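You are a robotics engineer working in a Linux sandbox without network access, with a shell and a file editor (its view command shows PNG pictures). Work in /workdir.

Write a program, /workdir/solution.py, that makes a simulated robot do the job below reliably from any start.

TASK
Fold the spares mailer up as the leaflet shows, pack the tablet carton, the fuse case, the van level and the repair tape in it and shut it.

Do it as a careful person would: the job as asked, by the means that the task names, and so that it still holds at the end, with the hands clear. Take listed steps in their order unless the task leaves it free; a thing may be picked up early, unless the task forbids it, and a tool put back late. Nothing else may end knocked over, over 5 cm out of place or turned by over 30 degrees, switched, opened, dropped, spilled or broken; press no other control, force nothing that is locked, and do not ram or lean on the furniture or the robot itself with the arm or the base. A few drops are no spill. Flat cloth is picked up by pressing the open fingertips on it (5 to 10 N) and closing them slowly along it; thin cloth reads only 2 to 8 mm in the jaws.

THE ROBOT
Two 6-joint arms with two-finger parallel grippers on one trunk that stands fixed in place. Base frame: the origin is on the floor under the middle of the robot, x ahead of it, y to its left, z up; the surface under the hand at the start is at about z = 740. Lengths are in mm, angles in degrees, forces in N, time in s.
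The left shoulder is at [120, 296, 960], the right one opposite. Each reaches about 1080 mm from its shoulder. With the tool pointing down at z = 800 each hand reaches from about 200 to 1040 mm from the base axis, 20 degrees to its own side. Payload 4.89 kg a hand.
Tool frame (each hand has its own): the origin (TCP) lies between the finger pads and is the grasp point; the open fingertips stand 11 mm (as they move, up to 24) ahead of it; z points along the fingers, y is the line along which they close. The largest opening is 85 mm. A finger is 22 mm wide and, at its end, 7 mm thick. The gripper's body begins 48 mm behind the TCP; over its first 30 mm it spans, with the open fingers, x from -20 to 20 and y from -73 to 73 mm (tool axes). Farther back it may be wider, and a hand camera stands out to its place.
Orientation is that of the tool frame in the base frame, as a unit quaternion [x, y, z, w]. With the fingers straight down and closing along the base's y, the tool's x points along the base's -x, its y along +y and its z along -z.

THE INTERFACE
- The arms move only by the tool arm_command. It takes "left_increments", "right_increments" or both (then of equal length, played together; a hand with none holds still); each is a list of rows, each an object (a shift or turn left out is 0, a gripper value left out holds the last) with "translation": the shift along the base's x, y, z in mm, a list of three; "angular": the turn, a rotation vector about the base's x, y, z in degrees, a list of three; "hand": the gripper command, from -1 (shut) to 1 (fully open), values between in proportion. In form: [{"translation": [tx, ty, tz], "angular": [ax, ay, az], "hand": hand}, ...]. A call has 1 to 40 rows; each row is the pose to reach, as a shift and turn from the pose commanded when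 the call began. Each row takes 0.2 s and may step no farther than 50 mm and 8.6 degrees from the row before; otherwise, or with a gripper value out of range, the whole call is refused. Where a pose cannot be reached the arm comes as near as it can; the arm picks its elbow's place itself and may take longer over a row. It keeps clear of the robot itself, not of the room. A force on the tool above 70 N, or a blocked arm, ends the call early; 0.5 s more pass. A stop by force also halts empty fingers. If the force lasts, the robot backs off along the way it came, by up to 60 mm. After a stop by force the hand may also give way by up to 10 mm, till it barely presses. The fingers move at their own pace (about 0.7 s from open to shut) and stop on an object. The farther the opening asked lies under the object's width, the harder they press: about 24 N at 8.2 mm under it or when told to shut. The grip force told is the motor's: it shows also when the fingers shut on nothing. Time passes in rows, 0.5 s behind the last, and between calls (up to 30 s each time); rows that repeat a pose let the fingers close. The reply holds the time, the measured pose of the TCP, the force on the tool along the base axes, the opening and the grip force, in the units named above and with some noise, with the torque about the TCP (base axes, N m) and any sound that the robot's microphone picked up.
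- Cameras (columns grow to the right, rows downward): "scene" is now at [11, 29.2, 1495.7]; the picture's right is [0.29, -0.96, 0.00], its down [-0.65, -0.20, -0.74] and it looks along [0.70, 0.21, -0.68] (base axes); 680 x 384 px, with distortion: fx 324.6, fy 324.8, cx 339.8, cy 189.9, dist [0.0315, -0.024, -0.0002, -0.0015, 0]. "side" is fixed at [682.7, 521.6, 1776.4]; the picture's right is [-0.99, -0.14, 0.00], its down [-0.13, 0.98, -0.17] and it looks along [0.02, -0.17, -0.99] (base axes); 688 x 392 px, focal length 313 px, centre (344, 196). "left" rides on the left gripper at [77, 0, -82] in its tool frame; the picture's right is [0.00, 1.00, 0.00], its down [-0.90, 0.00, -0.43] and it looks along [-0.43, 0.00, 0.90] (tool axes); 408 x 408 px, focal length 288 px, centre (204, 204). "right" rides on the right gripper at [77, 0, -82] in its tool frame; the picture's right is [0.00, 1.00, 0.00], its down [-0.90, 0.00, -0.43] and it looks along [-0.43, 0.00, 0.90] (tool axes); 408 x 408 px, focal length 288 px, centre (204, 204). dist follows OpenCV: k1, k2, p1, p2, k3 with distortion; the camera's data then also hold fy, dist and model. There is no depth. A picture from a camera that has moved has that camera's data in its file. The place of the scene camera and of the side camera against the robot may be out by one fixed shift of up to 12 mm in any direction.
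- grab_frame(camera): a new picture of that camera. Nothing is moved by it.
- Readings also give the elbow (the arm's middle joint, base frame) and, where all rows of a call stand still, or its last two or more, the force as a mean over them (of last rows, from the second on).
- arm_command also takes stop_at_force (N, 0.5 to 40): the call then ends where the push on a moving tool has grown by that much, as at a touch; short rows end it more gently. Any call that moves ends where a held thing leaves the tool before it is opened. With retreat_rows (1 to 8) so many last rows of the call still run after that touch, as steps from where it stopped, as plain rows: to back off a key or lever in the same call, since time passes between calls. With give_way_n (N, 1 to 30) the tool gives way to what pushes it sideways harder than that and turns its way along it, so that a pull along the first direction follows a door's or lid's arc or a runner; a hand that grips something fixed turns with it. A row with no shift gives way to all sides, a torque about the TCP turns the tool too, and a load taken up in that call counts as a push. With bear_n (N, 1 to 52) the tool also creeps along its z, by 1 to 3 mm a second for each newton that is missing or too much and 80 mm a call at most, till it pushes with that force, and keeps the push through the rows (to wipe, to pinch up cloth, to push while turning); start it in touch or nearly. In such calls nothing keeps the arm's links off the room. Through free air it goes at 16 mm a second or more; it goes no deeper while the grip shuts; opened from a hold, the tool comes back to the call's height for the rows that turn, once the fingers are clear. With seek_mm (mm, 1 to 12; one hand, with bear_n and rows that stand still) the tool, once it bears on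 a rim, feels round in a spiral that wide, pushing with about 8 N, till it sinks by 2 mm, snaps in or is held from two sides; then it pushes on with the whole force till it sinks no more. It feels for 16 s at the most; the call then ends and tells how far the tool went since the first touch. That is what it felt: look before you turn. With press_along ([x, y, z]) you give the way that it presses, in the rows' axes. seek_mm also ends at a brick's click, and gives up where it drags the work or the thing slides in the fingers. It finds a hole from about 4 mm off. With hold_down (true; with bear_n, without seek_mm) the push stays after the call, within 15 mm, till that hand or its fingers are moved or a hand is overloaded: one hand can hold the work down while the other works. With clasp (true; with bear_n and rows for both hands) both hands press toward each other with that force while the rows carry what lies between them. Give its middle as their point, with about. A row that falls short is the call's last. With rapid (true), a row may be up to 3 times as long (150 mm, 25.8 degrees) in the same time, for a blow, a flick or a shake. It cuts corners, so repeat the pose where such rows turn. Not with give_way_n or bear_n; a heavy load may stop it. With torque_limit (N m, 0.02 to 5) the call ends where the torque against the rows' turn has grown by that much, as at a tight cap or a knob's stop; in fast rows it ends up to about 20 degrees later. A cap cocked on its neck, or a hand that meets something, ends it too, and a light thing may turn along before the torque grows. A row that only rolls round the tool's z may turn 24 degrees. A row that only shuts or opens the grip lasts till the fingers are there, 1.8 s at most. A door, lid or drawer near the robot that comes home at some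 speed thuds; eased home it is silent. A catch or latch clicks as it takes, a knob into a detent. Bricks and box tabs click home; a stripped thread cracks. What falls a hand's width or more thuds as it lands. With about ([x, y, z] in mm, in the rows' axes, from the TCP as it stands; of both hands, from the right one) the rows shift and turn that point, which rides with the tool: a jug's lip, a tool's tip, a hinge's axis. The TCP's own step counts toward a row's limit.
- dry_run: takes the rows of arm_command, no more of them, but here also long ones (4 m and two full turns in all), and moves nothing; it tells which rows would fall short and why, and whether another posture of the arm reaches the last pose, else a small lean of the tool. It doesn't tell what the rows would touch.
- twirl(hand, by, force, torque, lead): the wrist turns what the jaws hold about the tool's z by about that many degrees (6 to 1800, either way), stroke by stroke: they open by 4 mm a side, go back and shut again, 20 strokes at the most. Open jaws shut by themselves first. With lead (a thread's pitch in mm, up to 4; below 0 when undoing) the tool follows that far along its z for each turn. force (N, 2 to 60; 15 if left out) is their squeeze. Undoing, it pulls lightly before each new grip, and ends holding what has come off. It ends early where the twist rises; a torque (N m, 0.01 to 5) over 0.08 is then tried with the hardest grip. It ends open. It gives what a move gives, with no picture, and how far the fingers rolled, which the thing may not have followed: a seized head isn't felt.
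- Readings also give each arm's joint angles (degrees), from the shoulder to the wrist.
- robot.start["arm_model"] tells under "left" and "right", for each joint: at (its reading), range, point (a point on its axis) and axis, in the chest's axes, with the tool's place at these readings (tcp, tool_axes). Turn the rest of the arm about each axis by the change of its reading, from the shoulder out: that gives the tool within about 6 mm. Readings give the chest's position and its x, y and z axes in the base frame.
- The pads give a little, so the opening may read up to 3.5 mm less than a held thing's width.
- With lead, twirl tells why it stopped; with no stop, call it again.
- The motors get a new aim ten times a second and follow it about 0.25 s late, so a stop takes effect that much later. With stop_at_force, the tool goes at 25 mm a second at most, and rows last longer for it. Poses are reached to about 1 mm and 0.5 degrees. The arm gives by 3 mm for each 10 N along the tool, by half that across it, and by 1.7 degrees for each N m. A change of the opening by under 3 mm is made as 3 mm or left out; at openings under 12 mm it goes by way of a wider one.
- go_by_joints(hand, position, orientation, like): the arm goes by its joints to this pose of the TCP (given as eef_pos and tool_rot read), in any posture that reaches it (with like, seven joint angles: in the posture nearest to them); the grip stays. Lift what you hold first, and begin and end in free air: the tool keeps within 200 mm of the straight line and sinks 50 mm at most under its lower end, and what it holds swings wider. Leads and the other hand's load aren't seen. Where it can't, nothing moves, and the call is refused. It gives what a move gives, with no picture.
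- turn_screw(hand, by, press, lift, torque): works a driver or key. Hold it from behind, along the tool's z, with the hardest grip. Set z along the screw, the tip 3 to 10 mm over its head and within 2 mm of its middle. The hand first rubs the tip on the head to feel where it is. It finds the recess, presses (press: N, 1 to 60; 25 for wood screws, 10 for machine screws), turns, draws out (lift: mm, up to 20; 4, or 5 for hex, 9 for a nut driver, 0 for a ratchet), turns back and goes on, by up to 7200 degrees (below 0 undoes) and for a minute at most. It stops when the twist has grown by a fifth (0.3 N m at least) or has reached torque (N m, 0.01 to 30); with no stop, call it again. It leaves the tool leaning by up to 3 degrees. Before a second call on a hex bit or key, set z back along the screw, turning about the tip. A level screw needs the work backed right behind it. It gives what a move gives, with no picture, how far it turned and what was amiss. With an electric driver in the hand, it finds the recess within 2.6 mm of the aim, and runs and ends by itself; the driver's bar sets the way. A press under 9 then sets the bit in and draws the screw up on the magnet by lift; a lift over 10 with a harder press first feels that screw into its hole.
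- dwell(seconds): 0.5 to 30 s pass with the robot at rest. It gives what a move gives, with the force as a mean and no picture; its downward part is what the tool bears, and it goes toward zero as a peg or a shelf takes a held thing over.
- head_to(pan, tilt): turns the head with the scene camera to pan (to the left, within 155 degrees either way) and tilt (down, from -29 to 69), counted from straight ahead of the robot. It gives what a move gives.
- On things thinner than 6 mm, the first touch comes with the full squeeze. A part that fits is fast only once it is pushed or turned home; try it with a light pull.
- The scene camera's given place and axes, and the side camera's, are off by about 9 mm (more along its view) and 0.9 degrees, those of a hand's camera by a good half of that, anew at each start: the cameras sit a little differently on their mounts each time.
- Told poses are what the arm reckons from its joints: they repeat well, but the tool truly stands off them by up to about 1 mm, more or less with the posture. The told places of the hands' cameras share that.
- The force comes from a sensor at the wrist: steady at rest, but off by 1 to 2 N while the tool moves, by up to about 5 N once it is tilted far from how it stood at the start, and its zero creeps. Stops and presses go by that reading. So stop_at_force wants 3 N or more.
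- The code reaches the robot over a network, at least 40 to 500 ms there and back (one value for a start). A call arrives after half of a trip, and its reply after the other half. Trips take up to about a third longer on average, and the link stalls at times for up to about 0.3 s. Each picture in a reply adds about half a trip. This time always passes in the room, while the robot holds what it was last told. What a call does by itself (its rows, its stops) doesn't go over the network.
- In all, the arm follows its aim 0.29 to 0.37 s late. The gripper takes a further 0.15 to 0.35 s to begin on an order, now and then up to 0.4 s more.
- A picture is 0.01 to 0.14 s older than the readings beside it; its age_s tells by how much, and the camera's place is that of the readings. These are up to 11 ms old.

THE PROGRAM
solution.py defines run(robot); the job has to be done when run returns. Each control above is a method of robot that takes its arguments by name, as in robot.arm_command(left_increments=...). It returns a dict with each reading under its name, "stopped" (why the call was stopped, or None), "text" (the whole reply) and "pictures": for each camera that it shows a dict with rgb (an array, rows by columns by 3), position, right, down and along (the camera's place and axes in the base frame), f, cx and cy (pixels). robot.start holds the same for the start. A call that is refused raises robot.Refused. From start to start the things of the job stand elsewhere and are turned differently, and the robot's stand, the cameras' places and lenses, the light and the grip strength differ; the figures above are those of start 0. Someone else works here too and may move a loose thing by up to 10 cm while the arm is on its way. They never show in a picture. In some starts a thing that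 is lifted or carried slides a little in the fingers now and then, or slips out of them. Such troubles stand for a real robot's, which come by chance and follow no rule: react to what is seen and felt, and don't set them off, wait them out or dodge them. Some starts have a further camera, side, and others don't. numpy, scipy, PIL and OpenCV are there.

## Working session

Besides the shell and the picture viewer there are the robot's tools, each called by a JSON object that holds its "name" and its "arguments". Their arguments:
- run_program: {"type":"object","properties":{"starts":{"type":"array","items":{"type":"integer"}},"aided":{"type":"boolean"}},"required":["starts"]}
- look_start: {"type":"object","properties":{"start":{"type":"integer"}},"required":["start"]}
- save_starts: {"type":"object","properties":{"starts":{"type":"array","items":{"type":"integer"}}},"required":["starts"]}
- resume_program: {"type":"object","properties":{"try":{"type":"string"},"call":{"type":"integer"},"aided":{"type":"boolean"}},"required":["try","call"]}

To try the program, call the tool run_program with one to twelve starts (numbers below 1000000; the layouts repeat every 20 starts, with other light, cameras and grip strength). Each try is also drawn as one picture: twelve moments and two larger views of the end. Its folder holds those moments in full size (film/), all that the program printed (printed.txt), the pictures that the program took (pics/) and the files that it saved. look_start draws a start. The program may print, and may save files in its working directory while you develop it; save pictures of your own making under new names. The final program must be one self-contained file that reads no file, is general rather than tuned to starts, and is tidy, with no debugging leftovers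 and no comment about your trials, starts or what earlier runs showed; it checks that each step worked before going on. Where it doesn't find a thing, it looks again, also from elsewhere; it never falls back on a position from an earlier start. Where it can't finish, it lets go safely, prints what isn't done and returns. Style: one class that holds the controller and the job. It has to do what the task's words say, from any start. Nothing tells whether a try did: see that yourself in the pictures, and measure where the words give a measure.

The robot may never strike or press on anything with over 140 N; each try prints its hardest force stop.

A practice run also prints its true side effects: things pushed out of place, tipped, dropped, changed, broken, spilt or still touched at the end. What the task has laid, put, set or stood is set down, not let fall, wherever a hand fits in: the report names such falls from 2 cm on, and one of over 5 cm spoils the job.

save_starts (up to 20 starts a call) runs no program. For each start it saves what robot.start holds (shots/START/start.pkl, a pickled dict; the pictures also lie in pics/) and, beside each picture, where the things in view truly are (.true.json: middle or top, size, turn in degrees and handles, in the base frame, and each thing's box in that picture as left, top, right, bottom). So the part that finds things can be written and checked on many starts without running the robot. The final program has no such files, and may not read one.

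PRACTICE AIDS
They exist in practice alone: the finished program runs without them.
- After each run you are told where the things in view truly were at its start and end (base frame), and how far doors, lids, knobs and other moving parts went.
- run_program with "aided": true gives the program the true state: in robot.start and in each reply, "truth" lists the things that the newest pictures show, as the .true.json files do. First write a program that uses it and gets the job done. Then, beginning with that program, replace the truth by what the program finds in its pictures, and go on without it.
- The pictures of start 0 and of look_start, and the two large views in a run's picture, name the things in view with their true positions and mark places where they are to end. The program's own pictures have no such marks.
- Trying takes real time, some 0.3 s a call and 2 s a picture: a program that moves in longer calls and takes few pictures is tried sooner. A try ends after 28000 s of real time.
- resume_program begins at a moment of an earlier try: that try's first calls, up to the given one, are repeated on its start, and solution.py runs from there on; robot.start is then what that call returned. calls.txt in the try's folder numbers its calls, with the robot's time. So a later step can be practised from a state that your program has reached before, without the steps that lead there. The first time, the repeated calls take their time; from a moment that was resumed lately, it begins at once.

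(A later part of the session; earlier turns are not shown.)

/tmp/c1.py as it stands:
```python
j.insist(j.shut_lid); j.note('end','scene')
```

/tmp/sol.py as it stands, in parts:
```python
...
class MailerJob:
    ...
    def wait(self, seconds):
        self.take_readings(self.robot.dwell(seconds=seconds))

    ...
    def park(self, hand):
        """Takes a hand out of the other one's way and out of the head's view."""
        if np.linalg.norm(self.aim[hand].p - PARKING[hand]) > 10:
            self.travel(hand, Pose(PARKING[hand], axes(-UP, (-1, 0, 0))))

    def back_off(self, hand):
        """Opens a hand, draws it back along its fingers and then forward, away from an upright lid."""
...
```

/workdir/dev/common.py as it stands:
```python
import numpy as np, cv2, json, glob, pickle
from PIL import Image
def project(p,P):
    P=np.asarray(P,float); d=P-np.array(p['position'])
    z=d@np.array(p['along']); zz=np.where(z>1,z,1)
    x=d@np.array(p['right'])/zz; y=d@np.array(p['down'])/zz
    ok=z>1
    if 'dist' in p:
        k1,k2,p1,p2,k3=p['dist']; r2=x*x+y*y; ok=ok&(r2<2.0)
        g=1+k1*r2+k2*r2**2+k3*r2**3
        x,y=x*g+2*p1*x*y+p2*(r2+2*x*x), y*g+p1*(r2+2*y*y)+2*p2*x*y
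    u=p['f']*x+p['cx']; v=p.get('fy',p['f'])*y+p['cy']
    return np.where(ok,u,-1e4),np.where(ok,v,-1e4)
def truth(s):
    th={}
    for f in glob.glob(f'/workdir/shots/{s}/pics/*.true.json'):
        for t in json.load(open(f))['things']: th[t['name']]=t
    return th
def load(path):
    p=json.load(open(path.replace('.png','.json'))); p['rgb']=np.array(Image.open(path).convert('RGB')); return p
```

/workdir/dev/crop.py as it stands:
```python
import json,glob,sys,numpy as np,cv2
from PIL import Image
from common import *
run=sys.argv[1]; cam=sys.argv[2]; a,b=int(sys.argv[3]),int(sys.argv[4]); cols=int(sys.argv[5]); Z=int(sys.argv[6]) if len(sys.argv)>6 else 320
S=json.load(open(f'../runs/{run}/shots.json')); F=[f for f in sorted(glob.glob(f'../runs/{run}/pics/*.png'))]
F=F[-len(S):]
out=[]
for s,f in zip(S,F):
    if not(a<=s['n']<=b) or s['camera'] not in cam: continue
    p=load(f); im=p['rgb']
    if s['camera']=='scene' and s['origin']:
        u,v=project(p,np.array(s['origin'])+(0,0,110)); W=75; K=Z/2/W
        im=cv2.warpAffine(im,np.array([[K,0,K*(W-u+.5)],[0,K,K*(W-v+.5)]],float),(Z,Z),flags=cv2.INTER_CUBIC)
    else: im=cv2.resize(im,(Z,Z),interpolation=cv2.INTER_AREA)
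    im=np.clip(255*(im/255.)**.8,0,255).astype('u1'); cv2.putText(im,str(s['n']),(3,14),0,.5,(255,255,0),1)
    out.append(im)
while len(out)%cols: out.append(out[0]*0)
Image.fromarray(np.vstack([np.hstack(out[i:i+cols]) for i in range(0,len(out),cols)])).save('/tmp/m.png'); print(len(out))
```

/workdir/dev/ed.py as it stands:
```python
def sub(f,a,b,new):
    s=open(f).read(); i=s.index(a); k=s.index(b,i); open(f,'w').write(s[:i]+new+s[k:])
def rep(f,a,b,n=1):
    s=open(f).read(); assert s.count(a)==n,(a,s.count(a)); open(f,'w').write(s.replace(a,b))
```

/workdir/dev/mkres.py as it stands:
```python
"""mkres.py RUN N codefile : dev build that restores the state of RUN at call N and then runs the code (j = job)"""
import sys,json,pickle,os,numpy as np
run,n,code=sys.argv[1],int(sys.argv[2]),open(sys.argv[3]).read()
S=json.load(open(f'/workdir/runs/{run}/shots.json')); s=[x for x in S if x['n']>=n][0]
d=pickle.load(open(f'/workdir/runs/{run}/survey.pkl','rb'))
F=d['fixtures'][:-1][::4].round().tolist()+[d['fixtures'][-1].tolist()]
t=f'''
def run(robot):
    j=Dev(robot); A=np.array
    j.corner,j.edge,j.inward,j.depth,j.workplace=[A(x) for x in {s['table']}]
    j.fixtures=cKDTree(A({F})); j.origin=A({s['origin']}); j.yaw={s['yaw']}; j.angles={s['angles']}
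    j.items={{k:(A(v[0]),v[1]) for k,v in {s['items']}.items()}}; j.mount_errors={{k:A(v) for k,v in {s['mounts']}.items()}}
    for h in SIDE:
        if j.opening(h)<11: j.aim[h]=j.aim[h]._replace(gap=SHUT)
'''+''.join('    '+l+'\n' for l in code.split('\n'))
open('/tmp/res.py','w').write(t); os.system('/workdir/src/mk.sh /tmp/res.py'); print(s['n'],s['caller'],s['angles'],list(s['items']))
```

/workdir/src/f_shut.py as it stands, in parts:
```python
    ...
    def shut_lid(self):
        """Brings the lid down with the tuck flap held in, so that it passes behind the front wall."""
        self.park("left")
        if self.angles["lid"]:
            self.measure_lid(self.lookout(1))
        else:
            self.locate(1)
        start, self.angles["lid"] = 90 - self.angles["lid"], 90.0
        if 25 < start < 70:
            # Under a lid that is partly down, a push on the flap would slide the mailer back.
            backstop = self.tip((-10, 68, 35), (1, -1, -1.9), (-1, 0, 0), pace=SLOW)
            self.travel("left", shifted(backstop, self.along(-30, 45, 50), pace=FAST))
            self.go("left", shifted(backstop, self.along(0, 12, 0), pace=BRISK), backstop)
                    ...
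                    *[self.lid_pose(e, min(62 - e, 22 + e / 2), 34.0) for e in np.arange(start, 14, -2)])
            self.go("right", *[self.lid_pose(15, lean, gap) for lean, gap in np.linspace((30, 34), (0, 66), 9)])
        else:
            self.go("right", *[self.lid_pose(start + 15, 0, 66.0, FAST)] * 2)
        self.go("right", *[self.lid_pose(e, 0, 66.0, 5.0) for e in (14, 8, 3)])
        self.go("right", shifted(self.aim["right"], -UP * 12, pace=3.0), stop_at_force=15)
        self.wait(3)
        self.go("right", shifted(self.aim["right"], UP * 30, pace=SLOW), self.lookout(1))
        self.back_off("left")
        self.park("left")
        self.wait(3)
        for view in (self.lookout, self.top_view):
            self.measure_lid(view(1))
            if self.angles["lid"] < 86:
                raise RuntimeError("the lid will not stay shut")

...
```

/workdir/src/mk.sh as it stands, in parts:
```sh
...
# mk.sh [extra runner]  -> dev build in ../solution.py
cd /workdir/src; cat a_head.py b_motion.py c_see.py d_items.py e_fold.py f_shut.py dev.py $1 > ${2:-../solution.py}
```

```bash
cd /workdir/src; PYTHONPATH=../dev python3 - <<'E'
from ed import *
rep('f_shut.py','''        self.back_off("left")
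        self.park("left")
        self.wait(3)
''','''        self.park("left")
        self.wait(3)
''',1)
E
cd ../dev; python3 mkres.py 044_start147 391 /tmp/c1.py >/dev/null; grep -n "STOP\|Trying" ../runs/044_start142/log.txt; awk '$1>=160 && $1<=200 || /STOP 17|Trying/' ../runs/044_start142/log.txt | cut -c1-200; cat ../src/e_fold.py
```

```text
44:   STOP 174 stopped in row 9 (right hand): the held thing left the tool; the commanded pose is now the measured one raise_back_wall/fold_right_side
45:   STOP 178 stopped in row 6 (right hand): the force on the tool passed its limit at 85 N (the readings are from after the raise_back_wall/fold_right_side
46:Trying again: stopped in row 6 (right hand): the force on the tool passed its limit at 85 N (the readings are from after the stop); the commanded pose is now the measured one.
114:   STOP 403 stopped in row 22 (right hand): the held thing left the tool; the commanded pose is now the measured one shut_lid/shut
161 t343 track r True 0.30 moved 1 off [0.6 0. ] -0.2 tilt 0 rfe=94 front=83
163 t350 pinch['right', 'front wall']   | L [-0. -0.  0.] 64.0 R [-1.  2.  0.] 2.7
166 t355 track l True 0.22 moved 2 off [1.9 0.5] 0.2 tilt 0 rfe=94
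169 t368 wait[4] off [1.9 0.5] 0.2 tilt 0 lfe=162 rfe=94  | L [ 2. -2. -1.] 0.0 R [-2.  0.  0.] 2.7
173 t374 track l True 0.22 moved 1 off [1.1 0.9] 0.4 tilt 0 rfe=94 lfe=95
   STOP 174 stopped in row 9 (right hand): the held thing left the tool; the commanded pose is now the measured one raise_back_wall/fold_right_side
   STOP 178 stopped in row 6 (right hand): the force on the tool passed its limit at 85 N (the readings are from after the raise_back_wall/fold_right_side
Trying again: stopped in row 6 (right hand): the force on the tool passed its limit at 85 N (the readings are from after the stop); the commanded pose is now the measured one.
185 t400 track r True 0.26 moved 11 off [-0.2 -0.4] -0.3 tilt 0 rfe=94 front=81 lfe=95
187 t408 pinch['right', 'front wall']   | L [ 4. -2. -1.] 85.0 R [-2.  2.  0.] 2.7
190 t415 track l True 0.24 moved 1 off [ 0.9 -0.2] 0.3 tilt 0 rfe=94 lfe=95
193 t425 pinch['left', 'back wall']   | L [ 4. -2. -2.] 2.7 R [-2.  2. -0.] 2.7
    # ------------------------------------------------------------------ bringing the blank into reach

    def rub(self, hand, touch, stroke, force):
        """Presses the fingertips on something and moves them; `stroke` gives their last pose from their first."""
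        self.travel(hand, shifted(touch, UP * 60))
        self.go(hand, shifted(touch, UP * 25), shifted(touch, UP * 6, pace=SLOW))
        if not self.go(hand, shifted(touch, -UP * 8, pace=3.0), stop_at_force=4):
            raise RuntimeError("the fingertips met nothing")
        start = self.aim[hand]
        self.go(hand, *[start] * 3, *[stroke(start)] * 2, bear_n=force, press_along=[0, 0, -1])
        self.go(hand, shifted(self.aim[hand], UP * 20, pace=SLOW))

    def twist(self, angle):
        """Turns the blank on the table, with a fingertip on each end of a back ear's crease."""
        options = []
        for side in HAND:
            pivot = self.world(side * 95, 86, CARD)
            home = homeward("left", pivot)
            azimuth = home + wrap(self.yaw + angle / 2 - home, 180) - angle / 2
            touch = Pose(pivot + UP * finger_length(52), axes(-UP, heading(azimuth)), 52.0)
            way = [(pivot + turn(UP, part) @ (self.origin - pivot), self.yaw + part) for part in np.linspace(0, angle, 6)[1:]]
            merit = (min(30, self.clearance(swept(way))) + 3 * min(0, self.inside_table([way[-1][0], pivot]).min() - 60)
                     + 10 * min(0, spare_reach("left", touch) - 10) - 0.02 * np.linalg.norm(way[-1][0] - self.workplace))
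            options.append((merit, touch, way))
        _, touch, way = max(options, key=lambda option: option[0])
        if not self.clear_way(way):
            self.rub("left", touch, lambda pose: swung(pose, pose.p, UP, angle / 0.9, pace=8.0), 24)
            self.origin, self.yaw = way[-1]

    def slide(self, shift):
        """Slides the blank on the table, by 80 mm at the most.  It follows about half of a fingertip's stroke."""
        shift = unit(shift) * min(np.linalg.norm(shift), 80 if shift @ self.inward < 10 else 40)
        way = [(self.origin + shift * part, self.yaw) for part in np.linspace(0, 1, 6)[1:]]
        if not self.clear_way(way):
            spot = self.world(0, -56.5, CARD) + self.inward * (100 if shift @ self.inward < 10 else 50)
            self.rub("left", fingertip_on("left", spot, 30), lambda pose: shifted(pose, shift / 0.54, pace=6.0), 6)
            self.origin, self.yaw = way[-1]

    def line_up(self):
        """Turns and slides the blank until its front wall stands out over the table's edge and its way is clear."""
        def room(shift):
            return min(spare_reach("left", shifted(pose, shift)) for pose in self.front_approach(FRONT_PITCH, OPEN, FRONT_SHOVE))

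        square = bearing(self.edge) - 180
        least, most = np.clip(-175 - square, -27, 10), np.clip(-100 - square, 20, 40)
        for _ in range(14):
            skew = wrap(self.yaw - square)
            overhang = (self.corner - self.world(*FRONT_GRIP)) @ self.inward
            if not least <= skew <= most:
                self.twist(np.clip(np.clip(skew, least + 10, most - 15) - skew, -45, 45))
            elif not 0 < overhang < 30 or room(np.zeros(3)) < 6:
                shifts = [self.inward * (overhang - 12) + self.edge * aside for aside in range(-300, 301, 5)]
                self.slide(min(shifts, key=lambda shift: np.linalg.norm(shift) + 20 * max(0, 18 - room(shift))))
            elif not self.clear_way(self.route()):
                return
            self.find_blank()
        raise RuntimeError("the blank would not come to the table's edge")

    def front_pose(self, angle, gap=SHUT, pace=FAST):
        """The pose of the left hand on the front wall, which it takes from its free edge."""
        radial = vec(0, -cosd(angle), sind(angle))
        return self.tip(FRONT_GRIP + radial * 24, -radial, (1, 0, 0), gap, pace)

    def front_approach(self, angle, gap, shove):
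        """The way to the front wall, low enough for a finger to pass under its edge, and up again as the jaws shut."""
        low = shifted(self.front_pose(angle, gap, 15.0), self.along(0, shove, -4))
        return [drawn_back(low, 45, pace=FAST), low, *[low._replace(gap=60.0)] * 3, shifted(low, UP * 10, gap=30.0, pace=5.0)]

    def turn_front_wall(self, first, last, step, lift=0.0):
        angles = np.linspace(first, last, int(np.ceil(abs(last - first) / step)) + 1)
        path = [self.front_pose(first, pace=SLOW), *map(self.front_pose, angles[1:])]
        self.go("left", *[shifted(pose, UP * lift) for pose in path])
        self.angles["front"] = last
        self.check_pinch("left", "front wall")

    def route(self):
        """Places for the blank, held by its front wall, on the clearest of a few ways to the place of work."""
        start, end = self.world(*FRONT_GRIP), self.workplace + turn(UP, WORK_YAW) @ FRONT_GRIP
        swing, t = wrap(WORK_YAW - self.yaw), np.linspace(0, 1, 13)[1:]
        ways = [[(start + (end - start) * a - self.inward * bow * np.sin(np.pi * a) - turn(UP, angle) @ FRONT_GRIP, angle)
                 for a, angle in zip(t ** (1 / lag), self.yaw + swing * t ** lag)]
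                for bow in (0, 25) for lag in (1, 1.4, 0.7, 2, 0.5)]
        return max(ways, key=lambda way: min(40, self.clearance(swept(way))))

    def fetch_blank(self):
        """The left hand folds the front wall up, draws the blank by it to the place of work and creases it."""
        self.find_blank()
        if self.angles["front"]:
            self.angles["front"] = self.crease_angle("front", 0, 100)
        angle, gap, shove = max(60.0, self.angles["front"]), 70.0, 0.0
        if self.angles["front"] < 34:
            self.line_up()
            angle, gap, shove = FRONT_PITCH, OPEN, np.interp(self.angles["front"], (0, FRONT_PITCH), (FRONT_SHOVE, 0))
        approach = self.front_approach(angle, gap, shove)
        self.travel("left", approach[0])
        self.go("left", *approach)
        self.origin = self.world(0, shove, 0)
        self.pinch("left", "front wall")
        self.turn_front_wall(angle, 90.0, 4, lift=6.0)
        path = [shifted(self.aim["left"], UP * 6, pace=SLOW)]
        for self.origin, self.yaw in self.route():
            path.append(shifted(self.front_pose(90, pace=35.0), UP * 12))
        self.go("left", *path, path[-1])
        self.check_pinch("left", "front wall")
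        # Held far past square for a while, the wall will stay standing.
        self.turn_front_wall(90.0, 141.0, 6)
        self.wait(16)
        self.turn_front_wall(141.0, 90.0, 3)

    # ------------------------------------------------------------------ folding the tray

    def fold_ear(self, side, end):
        """Sweeps a front (`end` -1) or back (+1) ear well past square, so that it stays in."""
        def at(angle):
            reach = np.interp(angle, (40, 100, 150), (35, 31, 35))
            x = 95 + reach * cosd(angle) + 6.5 * sind(angle)
            y = 56.5 - reach * sind(angle) + 12.5 * cosd(angle)
            skew = np.interp(angle, (50, 140), (0, 32)) * (end > 0)
            return self.tip((side * x, end * y, 15), (-side * cosd(skew), sind(skew), -1), (0, -1, 0), pace=BRISK)

        hand, ear = HAND[side], f"{HAND[side]} {'back' if end > 0 else 'front'} ear"
        self.locate(side)
        for _ in range(3):
            if self.angles[ear]:
                self.angles[ear] = max(1.0, self.crease_angle(ear, 0, 110))
                if self.angles[ear] > 60:
                    return
            start = self.leaning(side, (side * 130, end * 84, 15), 45, pace=BRISK)
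            sweep = [at(angle) for angle in np.linspace(0, 162, 19)]
            self.go(hand, self.leaning(side, (side * 175, 0, 110), 40), self.leaning(side, (side * 170, end * 50, 60), 45),
                    shifted(start, self.along(side * 38, 0, 14), pace=FAST), start, *sweep)
            self.wait(4)
            self.go(hand, *sweep[-3:6:-2], self.leaning(side, (side * 165, end * 20, 60), 45), self.lookout(side)._replace(gap=SHUT))
            self.angles[ear] = 84.0
            self.locate(side)
        raise RuntimeError(f"the {ear} will not stay in")

    def pinch_front_wall(self, side, gap, lean, height):
        if not self.pinches(HAND[side]):
            self.locate(side)
            grip = self.leaning(side, (side * 20, -57.5, height), lean, gap, SLOW, x=(side, 0, 0))
            self.go(HAND[side], *[drawn_back(grip, back, pace=FAST) for back in (110, 55, 55)], grip)
            self.pinch(HAND[side], "front wall")
            self.angles["front"] = 90.0

    def back_pose(self, angle, gap=SHUT, back=0.0, pace=BRISK):
        """The pose of the left hand on the end of the back wall, which it takes across the ear."""
        radial = vec(0, cosd(angle), sind(angle))
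        z = vec(sind(70), 0, 0) - radial * cosd(70)
        return self.tip(vec(-76, 56.5, 1.5) + 26 * radial - z * back, z, radial, gap, pace)

    def tipped(self, pose, side, angle, foot=220.0):
        """Where a pose gets to when the mailer is tipped so that this side rises."""
        return swung(pose, self.world(-side * foot, 0, 0), self.along(0, -side, 0), angle)

    def raise_back_wall(self):
        """The right hand tips the blank by its front wall; the left takes the back wall up and keeps hold of it."""
        def lifted(pose, tip, sag):
            return self.tipped(swung(pose, self.world(0, -56.5, 1.5), self.along(-1, 0, 0), sag), -1, tip)

        if not self.pinches("right"):
            self.pinch_front_wall(1, 56.0, 25, 22)
            self.locate(-1)
        level = self.aim["right"]._replace(pace=SLOW)
        beside = lifted(self.back_pose(0, 44.0, back=95, pace=FAST), 15, 4)
        try:
            self.move({"right": [self.tipped(level, -1, 15)],
                       "left": [self.leaning(-1, (-200, 20, 200), 45, x=(0, 1, 1)), shifted(beside, UP * 40), beside]})
            self.check_pinch("right", "front wall")
            self.go("left", lifted(self.back_pose(0, 44.0), 15, 4))
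            self.pinch("left", "back wall")
        except RuntimeError:
            self.back_off("left")
            self.go("right", level)
            raise
        self.angles["back"] = 90.0
        self.go("left", *[lifted(self.back_pose(angle), 15, 4 - angle / 22.5) for angle in np.linspace(4, 90, 22)])
        tips = np.linspace(13.5, 0, 10)
        self.move({"right": [self.tipped(level._replace(pace=FAST), -1, tip) for tip in tips],
                   "left": [lifted(self.back_pose(90), tip, 0) for tip in tips]})
        self.check_pinch("left", "back wall")
        self.let_go(1)
        self.angles["front"] = 86.0

    def retake_back_wall(self):
        """The left hand takes hold again of a back wall that has sprung part of the way down."""
        self.angles["back"] = 56.0
        self.locate(-1)
        angle = self.crease_angle("back", 40, 96)
        beside = self.back_pose(angle, 60.0, back=95, pace=FAST)
        self.go("left", self.leaning(-1, (-230, 0, 160), 45, x=(0, 0, 1)), beside, beside, self.back_pose(angle, 60.0))
        self.pinch("left", "back wall")
        self.go("left", *map(self.back_pose, np.linspace(angle, 90, 10)))
        self.angles["back"] = 90.0

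    def side_wall_path(self, side):
        """Raises a side flap from below and rolls its inner wall over, between the fingers."""
        path = []
        for angle in np.linspace(22, 90, 10):
            clear = np.interp(angle, (20, 45, 90), (21, 15, 9.5))
            x, z = vec(98.2, 1.5) + 102 * vec(cosd(angle), sind(angle)) + clear * vec(sind(angle), -cosd(angle))
            path.append(self.leaning(side, (side * x, 0, z), np.interp(angle, (50, 90), (45, 30)), pace=BRISK))
        for bend in np.linspace(12, 150, 13):
            lean = np.interp(bend, (0, 50, 110, 150), (30, 18, 13, 3))
            finger = (vec(97.2, 59.6) + 6.8 * vec(-sind(bend / 2), cosd(bend / 2))
                      + np.interp(bend, (110, 150), (37, 46)) * vec(-sind(bend), cosd(bend))
                      + np.interp(bend, (0, 40), (10, 4)) * vec(cosd(bend), sind(bend)))
            behind = np.interp(bend, (0, 30, 90, 130, 150), (100, 114, 112, 104, 102))
            gap = np.clip((behind - finger[0]) / cosd(lean) - 3, 0, OPEN)
            x, z = (finger + (gap / 2 + 3) * vec(cosd(lean), -sind(lean))
                    - (finger_length(SHUT) - finger_length(gap)) * vec(sind(lean), cosd(lean)))
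            path.append(self.leaning(side, (side * x, 0, z), lean, gap, SLOW))
        return path

    def wall_pose(self, side, gap, height):
        """The pose of a hand astride a side wall, its outer finger just outside."""
        return self.leaning(side, (side * (100.5 - max(gap, 10) / 2), 0, height), 0, gap, SLOW)

    def set_side_wall(self, side, *angles):
        parts = ("outer wall", "wall top", "inner wall", "front ear", "back ear")
        self.angles.update({f"{HAND[side]} {part}": angle for part, angle in zip(parts, (*angles, 90.0, 90.0))})

    def latch_side_wall(self, side):
        """Squeezes a side wall's layers together and pushes its tabs into their slots.  Tells whether both clicked."""
        def steps(*stages):
            self.go(hand, *[self.wall_pose(side, gap, height) for gap, height, rows in stages for _ in range(rows)])

        hand = HAND[side]
        steps((26, 22, 2))
        for lift in (0, 1.5, 3):
            steps((26, 12, 3), (19, 13.5 + lift, 3), (13, 14.5 + lift, 3), (SHUT, 15 + lift, 3))
            if self.opening(hand) < 10.8:
                break
        if 7.5 < self.opening(hand) < 10.8:
            # The inner layer only goes down if the pads can slide on the outer one, so the grip is eased to 18 N.
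            eased = self.opening(hand) * (1 - 18 / max(18, self.readings[hand + "_grasp_force"]))
            steps((eased, 15, 4), (eased, 9, 1), (eased, 3, 1), (eased, -3, 4), (eased, 8, 2), (SHUT, 8, 4))
            if self.clicks < 2:
                # The tabs have only caught in their slots: the fingertips press them home by the wall's top.
                steps((20, 14, 3), (20, 72, 1), (SHUT, 72, 4), (SHUT, 62, 1), (SHUT, 57, 1), (SHUT, 52, 3), (SHUT, 80, 1))
        return self.clicks >= 2

    def roll_side_wall(self, side):
        """The other hand, which grips a wall, tips the mailer so that this one gets under the flap and rolls it up."""
        hand, other = HAND[side], HAND[-side]
        self.check_pinch(other, "mailer")
        level = self.aim[other]._replace(pace=SLOW)
        tipped = self.tipped(level, side, 6.5) if side > 0 else self.tipped(level, side, 8.3, foot=99.0)
        beside = self.leaning(side, (side * 245, 0, 11), 45, pace=SLOW)
        try:
            self.move({other: [tipped], hand: [shifted(beside, UP * rise, pace=FAST) for rise in (110, 25)] + [beside] * 2})
            self.go(hand, *[self.leaning(side, (side * x, 0, z), 45, pace=SLOW) for x, z in ((205, 11), (202, 18))])
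        finally:
            self.go(other, shifted(level, -UP * 1.5))
        self.go(hand, *self.side_wall_path(side))

    def retake_side_wall(self, side):
        """Gets astride a side wall that has sprung half open, and rolls it up again."""
        self.locate(side)
        path = self.side_wall_path(side)[-6:]
        rise = [swung(path[0], self.world(side * 98.2, 0, 1.5), self.along(0, side, 0), angle) for angle in (40, 30, 20, 10)]
        self.go(HAND[side], *[drawn_back(rise[0], 70, pace=FAST)] * 3, rise[0]._replace(pace=BRISK), *rise, *path)

    def fold_side_wall(self, side):
        """Folds a side wall over its ears and latches it, while the other hand holds the mailer."""
        if self.angles[HAND[side] + " outer wall"]:
            self.retake_side_wall(side)
        else:
            self.fold_ear(side, 1)
            self.clicks = 0
            self.roll_side_wall(side)
            # So it will stand if it is let go before it has latched.
            self.set_side_wall(side, 51.0, 54.0, 60.0)
        for tries_left in (2, 1, 0):
            if self.latch_side_wall(side):
                break
            if not tries_left:
                raise RuntimeError(f"the {HAND[side]} wall did not latch")
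            self.let_go(side)
            self.retake_side_wall(side)
        self.set_side_wall(side, 90.0, 81.0, 99.0)

    def fold_front(self):
        self.fetch_blank()
        self.fold_ear(1, -1)
        self.park("right")
        self.let_go(-1)
        self.angles["front"] = 86.0

    def fold_left_ear(self):
        self.pinch_front_wall(1, 56.0, 25, 22)
        self.fold_ear(-1, -1)

    def fold_right_side(self):
        if self.angles["back"]:
            self.retake_back_wall()
        else:
            self.raise_back_wall()
        self.fold_side_wall(1)
        self.let_go(-1)

    def fold_left_side(self):
        if not self.pinches("right"):
            self.locate(1)
            self.go("right", self.wall_pose(1, 30.0, 90)._replace(pace=FAST), self.wall_pose(1, 30.0, 20), self.wall_pose(1, SHUT, 20))
            self.pinch("right", "right wall")
        self.fold_side_wall(-1)
        self.let_go(1)
        self.let_go(-1)
        self.angles["front"] = 90.0

    def fold(self):
        self.insist(self.fold_front)
        self.bring_nearer()
        for step in (self.fold_left_ear, self.fold_right_side, self.fold_left_side):
            self.insist(step)
```

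{"name": "resume_program", "arguments": {"try": "044_start147", "call": 391, "aided": true}}

```text
start 147: the program ran to its end; ended at 943 s after 21 calls; force stops 0; side effects: none; picture: runs/050_start147/film.png
truly, at the start (base frame, mm): spares mailer middle [748.0, 360.0, 741.0], turned -116.0 degrees; tablet carton middle [1058.0, 505.0, 749.0], turned 104.0 degrees; spares mailer inside top [751.0, 358.0, 743.0], turned -116.0 degrees; fuse case middle [946.0, 470.0, 749.0], turned 47.0 degrees; van level middle [572.0, 169.0, 748.0], turned 68.0 degrees; repair tape middle [718.0, 73.0, 749.0], turned 24.0 degrees; spares mailer right inner wall middle [664.0, 187.0, 741.0], turned to 0.0 degrees (shut 90.0, open 0.0); spares mailer front wall middle [671.0, 397.0, 741.0], turned to 0.0 degrees (shut 90.0, open 0.0); spares mailer right front ear middle [620.0, 289.0, 741.0], turned to -0.0 degrees (shut 90.0, open 0.0); spares mailer right wall top middle [678.0, 216.0, 741.0], turned to 0.0 degrees (shut 90.0, open 0.0); spares mailer left front ear middle [725.0, 504.0, 741.0], turned to -0.0 degrees (shut 90.0, open 0.0); spares mailer right back ear middle [771.0, 215.0, 741.0], turned to 0.0 degrees (shut 90.0, open 0.0); spares mailer right outer wall middle [692.0, 245.0, 741.0], turned to -0.0 degrees (shut 90.0, open 0.0); spares mailer right lid wing middle [854.0, 188.0, 741.0], turned to 0.0 degrees (shut 90.0, open 0.0); spares mailer left outer wall middle [804.0, 474.0, 741.0], turned to -0.0 degrees (shut 90.0, open 0.0)
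truly, at the end (base frame, mm): spares mailer middle [517.0, 3.0, 741.0], turned -92.0 degrees; tablet carton middle [524.0, 35.0, 752.0], turned 178.0 degrees; spares mailer inside top [521.0, 3.0, 743.0], turned -92.0 degrees; fuse case middle [522.0, -29.0, 752.0], turned -2.0 degrees; van level middle [525.0, 37.0, 770.0], turned -2.0 degrees; repair tape middle [522.0, -28.0, 770.0], turned -16.0 degrees; spares mailer right wall top middle [514.0, -92.0, 800.0], turned to 81.2 degrees (shut 90.0, open 0.0); spares mailer lid middle [517.0, 3.0, 797.0], turned to 91.2 degrees (shut 90.0, open 0.0); spares mailer right lid wing middle [515.0, -82.0, 776.0], turned to 94.8 degrees (shut 90.0, open 0.0); spares mailer right inner wall middle [514.0, -88.0, 772.0], turned to 98.1 degrees (shut 90.0, open 0.0); spares mailer right outer wall middle [514.0, -95.0, 771.0], turned to 89.6 degrees (shut 90.0, open 0.0); spares mailer back wall middle [573.0, 2.0, 771.0], turned to 91.2 degrees (shut 90.0, open 0.0); spares mailer front wall middle [460.0, 5.0, 770.0], turned to 89.2 degrees (shut 90.0, open 0.0); spares mailer tuck flap middle [463.0, 4.0, 769.0], turned to 88.4 degrees (shut 90.0, open 0.0); spares mailer left wall top middle [519.0, 98.0, 800.0], turned to 82.6 degrees (shut 90.0, open 0.0); spares mailer left lid wing middle [519.0, 89.0, 776.0], turned to 91.7 degrees (shut 90.0, open 0.0)
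truly, parts that move: spares mailer right inner wall turns from 90 (shut) to 0 (open) degrees: 0 at the start, 0 to 98.1 on the way, 98.1 at the end; spares mailer front wall turns from 90 (shut) to 0 (open) degrees: 0 at the start, 0 to 89.8 on the way, 89.2 at the end; spares mailer right front ear turns from 90 (shut) to 0 (open) degrees: -0 at the start, -0 to -0 on the way, -0 at the end; spares mailer right wall top turns from 90 (shut) to 0 (open) degrees: 0 at the start, 0 to 81.2 on the way, 81.2 at the end; spares mailer left front ear turns from 90 (shut) to 0 (open) degrees: -0 at the start, -0 to -0 on the way, -0 at the end; spares mailer right back ear turns from 90 (shut) to 0 (open) degrees: 0 at the start, 0 to 0 on the way, 0 at the end; spares mailer right outer wall turns from 90 (shut) to 0 (open) degrees: -0 at the start, -0 to 89.6 on the way, 89.6 at the end; spares mailer right lid wing turns from 90 (shut) to 0 (open) degrees: 0 at the start, 0 to 94.9 on the way, 94.8 at the end
```

```bash
cd /workdir/dev; cat $(ls -d ../runs/* | tail -1)/log.txt
```

```text
3 t893 track r True 0.33 moved 1 off [0.5 0.3] 0.5 tilt 0 rw=95
   STOP 5 stopped in row 24 (right hand): the held thing left the tool; the commanded pose is now the measured one shut_lid/_run_code
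11 t921 wait[3] off [0.4 2.3] -0.5 tilt 0 tuck=88 rw=95  | L [0. 0. 0.] 85.2 R [ 1. -0.  8.] 68.0
14 t929 wait[3] off [0.4 2.3] -0.5 tilt 0 rw=95 tuck=88  | L [0. 0. 1.] 85.2 R [-1.  0. -1.] 85.2
17 t932 track r True 0.24/0.26/0.27/0.30/0.38 moved 1 off [0.2 1.1] -0.5 tilt 0 rw=95
      crease lid 92.0 true 91.2
20 t939 track r True 0.23/0.21/0.27/0.28/0.37 moved 0 off [0.4 0.7] -1.3 tilt 0 rw=95
      crease lid 92.0 true 91.2
21 t939 end off [0.4 0.7] -1.3 tilt 0 rw=95  | L [0. 0. 1.] 85.2 R [-0.  0. -1.] 85.2
```

```bash
cd /workdir/dev; sed -n 172,186p ../runs/044_start142/calls.txt; python3 crop.py 044_start142 left,right,scene 169 193 4 400; cat ../src/d_items.py
```

```text
172 374.1 s arm_command
173 374.3 s grab_frame
174 377.9 s arm_command
175 382.2 s arm_command
176 383.9 s arm_command
177 385.6 s arm_command
178 387.5 s arm_command
179 389.6 s arm_command
180 391.1 s arm_command
181 392.7 s arm_command
182 394.4 s arm_command
183 398.5 s arm_command
184 399.6 s arm_command
185 399.9 s grab_frame
186 405.7 s arm_command
4
    # ------------------------------------------------------------------ handling the things

    def crowding(self, name, hand, pose):
        """By how much the fingers, a low camera and the arm come too near to other things in this pose."""
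        fingers = [pose.p + pose.R @ (x, way * (pose.gap / 2 + 7), z) for way in (-1, 1) for x, z in ((-8, 15), (8, 15), (8, -15))]
        camera = pose.p + pose.R @ CAMERA
        return (max(0, 16 - self.clearance(fingers, name)) + max(0, 40 - self.elbow_room(hand, pose))
                + max(0, min(35 - self.clearance(camera, name), TABLE + 50 - camera[2])))

    def plan_grasp(self, name, hand, packing=False):
        """The plainest grasp of a thing within the hand's reach, or None.

        For packing, the jaws span the thing's width and the hand leans, so that it will clear the lid.
        """
        centre, yaw = self.items[name]
        length, width, height = ITEMS[name]
        home, is_round = homeward(hand, centre), length == width
        ways = (product((0, 2), (20, 14), (0,)) if packing else product(range(4), (0, 12, 22, 30, 37, 43), (0, 1)))
        grasps = []
        for (quarter, tilt, off_centre), skew in product(ways, (0, -10, 10, -20, 20, -30, 30)):
            along, span = (width, length) if quarter % 2 else (length, width)
            square = (home if is_round else yaw) + 90 * quarter
            gap = span if is_round else (span + 22 * abs(sind(skew))) / cosd(skew)
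            if gap > 69 or abs(wrap(square + skew - home)) > 105 or (is_round and off_centre):
                continue
            out = heading(square + skew)
            rotation = axes(-out * sind(tilt) - UP * cosd(tilt), out)
            tips = centre + heading(square) * off_centre * (along / 2 - 17) + UP * max(height - 12, 4 + 11 * sind(tilt))
            pose = Pose(tips - rotation[:, 2] * finger_length(span), rotation, min(OPEN, gap + 26))
            if min(spare_reach(hand, shifted(pose, UP * rise)) for rise in (0, 40)) > 7:
                cost = (abs(tilt - 20 * packing) + (0.1 if is_round else 1.5) * abs(skew)
                        + 6 * off_centre + 30 * (quarter % 2) + 8 * self.crowding(name, hand, pose))
                grasps.append(Grasp(cost, pose, span))
        return min(grasps, key=lambda grasp: grasp.cost, default=None)

    def holds(self, hand):
        """Whether the part-shut jaws are kept apart by a thing."""
        return self.opening(hand) > self.aim[hand].gap + 1

    def draw_nearer(self, name):
        """Drags a far thing toward an arm, with the fingertips on its top.  Tells whether an arm could."""
        (centre, yaw), (length, width, height) = self.items[name], ITEMS[name]
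        nearer = self.nearer_hand(name)
        for (lean, stroke), hand in product(((48, 55), (48, 30), (55, 30)), (nearer, HAND[-SIDE[nearer]])):
            home = heading(homeward(hand, centre))
            spot = -home * 12
            if stroke < 55:
                # At the end of the arm's reach: toward the nearest corner, but not so near that the thing would tip.
                corner = turn(UP, yaw) @ (np.sign(home @ turn(UP, yaw)) * vec(length / 2 - 4, width / 2 - 4, 0))
                spot = (home * length / 2 if length == width else corner) - home * 9
            touch = fingertip_on(hand, centre + UP * height + spot, lean)
            camera = [touch.p + touch.R @ CAMERA + home * along for along in (0, 35, 70)]
            if 1 < spare_reach(hand, touch) < 160 and self.elbow_room(hand, touch) > 20 and self.clearance(camera, name) > 25:
                self.park(HAND[-SIDE[hand]])
                self.rub(hand, touch, lambda pose: shifted(pose, home * stroke, pace=5.0), 4)
                self.look_at_item(name, hand)
                return True
        return False

    def pick(self, name, hand, packing=False):
        """Takes a thing that has just been looked at, and lifts it off the table.  Returns the grasp."""
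        missed = False
        for _ in range(5):
            planned, grasp = self.items[name][0], self.plan_grasp(name, hand, packing)
            if not grasp:
                raise RuntimeError(f"the {name} is out of reach")
            near = drawn_back(shifted(grasp.pose, UP * 26), 12)
            self.park(HAND[-SIDE[hand]])
            self.travel(hand, drawn_back(near, 50))
            self.go(hand, near)
            # From so near, the fingers may hide its outline: a look from above then has to do.
            missed = not self.sight(name, self.look(hand)) and not missed
            if missed:
                self.look_at_item(name, hand)
            elif np.linalg.norm(self.items[name][0] - planned) < 8:
                break
        else:
            raise RuntimeError(f"the {name} does not lie still")
        pose = shifted(grasp.pose, self.items[name][0] - planned, pace=SLOW)
        if self.go(hand, pose, stop_at_force=8):
            raise RuntimeError(f"a finger met something beside the {name}")
        self.jaws(hand, grasp.span - (7 if name == "repair tape" else 9))
        self.go(hand, shifted(self.aim[hand], UP * 30, pace=SLOW))
        if not self.holds(hand) or (packing and self.opening(hand) > grasp.span + 5):
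            self.go(hand, shifted(self.aim[hand], -UP * 28, pace=SLOW), stop_at_force=4)
            raise RuntimeError(f"the {name} was not gripped")
        return grasp._replace(pose=pose)

    def haul(self, hand, goal):
        """Carries a thing to a pose: as low as it is held, but over any card in the way, the arm over the leaflet."""
        start = self.aim[hand]
        card = self.world(0, 0, 0) + np.vstack(
            [EDGES[name][0] @ R.T + p for name, (R, p) in folded(self.angles).items()]) @ turn(UP, self.yaw).T
        near = cKDTree(np.linspace(start.p, goal.p, 30)[:, :2]).query(card[:, :2])[0] < 100
        height = max(start.p[2], goal.p[2], card[near, 2].max(initial=0) + 45)
        for extra in range(0, 101, 20):
            way = [shifted(pose, UP * (height + extra - pose.p[2]), pace=35.0) for pose in (start, goal)]
            if min(self.elbow_room(hand, row) for row in self.rows(hand, way) if row.p[2] > height + extra - 1) > 25:
                break
        self.go(hand, *way, goal)

    def set_down(self, name, hand, goal, play, *way):
        """Lowers a thing along a way until it rests at `goal`, and lets go of it."""
        if not self.holds(hand):
            raise RuntimeError(f"the {name} slipped out")
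        self.go(hand, *way, shifted(goal, UP * 5, pace=SLOW), shifted(goal, -UP * 9, pace=3.0), stop_at_force=4)
        if self.aim[hand].p[2] > goal.p[2] + 12:
            raise RuntimeError(f"something is in the way of the {name}")
        self.jaws(hand, self.opening(hand) + play)
        self.go(hand, shifted(self.aim[hand], UP * 30, pace=SLOW), drawn_back(shifted(self.aim[hand], UP * 45), 55, pace=FAST))

    def put_back(self, name, hand, grasp):
        """Returns a thing that is still in the hand to where it was taken from."""
        if self.holds(hand):
            home = grasp.pose._replace(gap=None)
            self.go(hand, shifted(self.aim[hand], UP * 20, pace=SLOW))
            self.haul(hand, shifted(home, UP * 30))
            self.set_down(name, hand, home, 20)

    def work_ground(self):
        """Points of the table that the blank and the hands need at the place of work."""
        lanes = [(side * x, y, 0) for side in HAND for x in (190, 250, 310, 370) for y in (-50, 20, 90)]
        return self.workplace + np.vstack([BLANK, lanes]) @ turn(UP, WORK_YAW).T

    def within_reach(self, points, side, margin=0):
        """Which points the hand of this side reaches with ease, its arm passing wide of the mailer's lid."""
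        out = points[..., :2] - ARM_AXIS[HAND[side]]
        lid = (self.workplace + heading(WORK_YAW + 90) * LID_PLANE)[:2] - ARM_AXIS[HAND[side]]
        reach = np.linalg.norm(out, axis=-1)
        passing = np.linalg.norm(lid - out * np.clip(out @ lid / reach ** 2, 0, 1)[..., None], axis=-1)
        aside = side * (points - self.workplace) @ heading(WORK_YAW)
        return np.min([reach - 425, 885 - reach, passing - 160, aside], axis=0) > margin

    def plan_move(self, name, hand):
        """Where this hand had best put a thing, to be out of the way and ready for packing: the cost and the spot."""
        grasp = self.plan_grasp(name, hand)
        spots = np.array([(x, y, TABLE) for x in range(250, 900, 10) for y in range(-500, 700, 10)])
        room, off_route = (cKDTree(ground[:, :2]).query(spots[:, :2])[0] for ground in (
            np.vstack([self.work_ground(), swept([(self.origin, self.yaw)])]), swept(self.route())))
        apart, leaflet, inside = self.gaps(spots, name).min(0), self.fixtures.query(spots[:, :2])[0], self.inside_table(spots)
        # Until the blank has been fetched, the left side is kept for it.
        handy = np.any([self.within_reach(spots, side, 15) for side in (HAND if self.angles["front"] else (1,))], axis=0)
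        usable = (room > 58) & (apart > 52) & (leaflet > 80) & (inside > 45)
        costs = (np.maximum(0, 90 - np.minimum(room, off_route)) + 4 * np.maximum(0, 58 - off_route) + 100 * ~handy
                 + 1.5 * np.maximum(0, 75 - apart) + np.maximum(0, 140 - leaflet) + np.maximum(0, 90 - inside)
                 + 0.05 * np.linalg.norm(spots - self.workplace, axis=1)
                 + 15 * (np.linalg.norm(spots[:, :2] - ARM_AXIS[HAND[-SIDE[hand]]], axis=1) < 900))
        for cost, spot in sorted(zip(costs[usable], spots[usable]), key=lambda option: option[0]) if grasp else ():
            goal = self.placing(name, hand, grasp, spot)
            if spare_reach(hand, goal) > 30 and self.crowding(name, hand, goal) < 3:
                return grasp.cost + cost, hand, spot
        return np.inf, hand, None

    def placing(self, name, hand, grasp, spot):
        """The pose that sets a thing down on a spot, with the hand turned toward its arm."""
        centre = self.items[name][0]
        turned = swung(grasp.pose, centre, UP, homeward(hand, spot) - bearing(grasp.pose.R[:, 0]))
        return shifted(turned, spot - centre)

    def set_aside(self, name):
        """Moves a thing to a free spot, with the hand that does that best."""
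        self.look_at_item(name, self.nearer_hand(name))
        for _ in range(6):
            cost, hand, spot = min(self.plan_move(name, hand) for hand in SIDE)
            if cost < 160 or not self.draw_nearer(name):
                break
        if spot is None:
            raise RuntimeError(f"there is no way to move the {name}")
        grasp = self.pick(name, hand)
        goal = self.placing(name, hand, grasp, spot)._replace(gap=None)
        try:
            self.haul(hand, shifted(goal, UP * 30))
            self.set_down(name, hand, goal, 20)
        except RuntimeError:
            self.put_back(name, hand, grasp)
            raise
        self.items[name] = (spot, self.items[name][1] + bearing(goal.R[:, 0]) - bearing(grasp.pose.R[:, 0]))
        self.park(hand)

    def clear_way(self, way):
        """Sets aside what the blank would run into, on this way or at the place of work.  Tells whether it did."""
        gaps = [self.gaps(points)[1:].min(1) for points in (swept([(self.origin, self.yaw)]), swept(way), self.work_ground())]
        crowding = [name for name, now, passing, working in zip(self.items, *gaps) if passing < min(8, now - 3) or working < 18]
        for name in crowding:
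            self.insist(self.set_aside, name)
        return bool(crowding)

    def side_of(self, name):
        return 1 if self.local(self.items[name][0])[0] > 0 else -1

    def handy(self, name):
        """Whether a thing lies where the hand of its side can take it for packing."""
        side = self.side_of(name)
        grasp = self.plan_grasp(name, HAND[side], packing=True)
        return self.within_reach(self.items[name][0], side) and grasp and grasp.cost < 150

    def bring_nearer(self):
        for name in sorted(self.items, key=lambda name: np.linalg.norm(self.items[name][0] - self.workplace)):
            if not self.handy(name):
                self.insist(self.set_aside, name)

    def stow(self, name):
        """Puts a thing in its place in the mailer."""
        side = self.side_of(name)
        hand = HAND[side]
        self.park(HAND[-side])
        self.locate(side)
        if self.lies_in_mailer(name):
            return
        self.look_at_item(name, hand)
        if not self.handy(name):
            self.set_aside(name)
            raise RuntimeError(f"the {name} had to be moved first")
        if self.side_of(name) != side:
            raise RuntimeError(f"the {name} lies on the other side now")
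        grasp = self.pick(name, hand, packing=True)
        centre = self.items[name][0]
        facing = swung(grasp.pose, centre, UP, self.yaw - 90 - bearing(grasp.pose.R[:, 0]), gap=None)
        try:
            if self.local(centre)[1] > 140:
                self.haul(hand, shifted(grasp.pose, self.world(side * 245, 140, 30) - centre, gap=None))
            self.haul(hand, shifted(facing, self.world(side * 245, -10, 30) - centre))
            centre = self.hold_of(name, hand, centre - facing.p)
            goal = facing._replace(p=self.world(*STOWAGE[name]) - centre)
            above = shifted(goal, self.along(0, -14, 74 - STOWAGE[name][2]), pace=35.0)
            self.go(hand, shifted(self.aim[hand], UP * 44, pace=BRISK), above, above)
            self.set_down(name, hand, goal, 7, shifted(goal, UP * 25, pace=SLOW))
        except RuntimeError:
            self.put_back(name, hand, grasp)
            raise
        self.locate(side, self.top_view(side))
        if not self.lies_in_mailer(name):
            raise RuntimeError(f"the {name} does not show in the mailer")

    def hold_of(self, name, hand, expected):
        """Where the middle of a thing's underside is from the TCP, as it may have slid in the fingers."""
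        shot = self.look(hand)
        middle = self.aim[hand].p + expected
        place = self.spot_item(shot, name, middle, 60, 0.6, middle[2] - TABLE)
        slid = np.zeros(3) if place is None else (place[0] - middle) * (1, 1, 0)
        return expected + slid * (np.linalg.norm(slid) > 5)

    def pack(self):
        for name in ITEMS:
            self.insist(self.stow, name, tries=6)
            del self.items[name]
```

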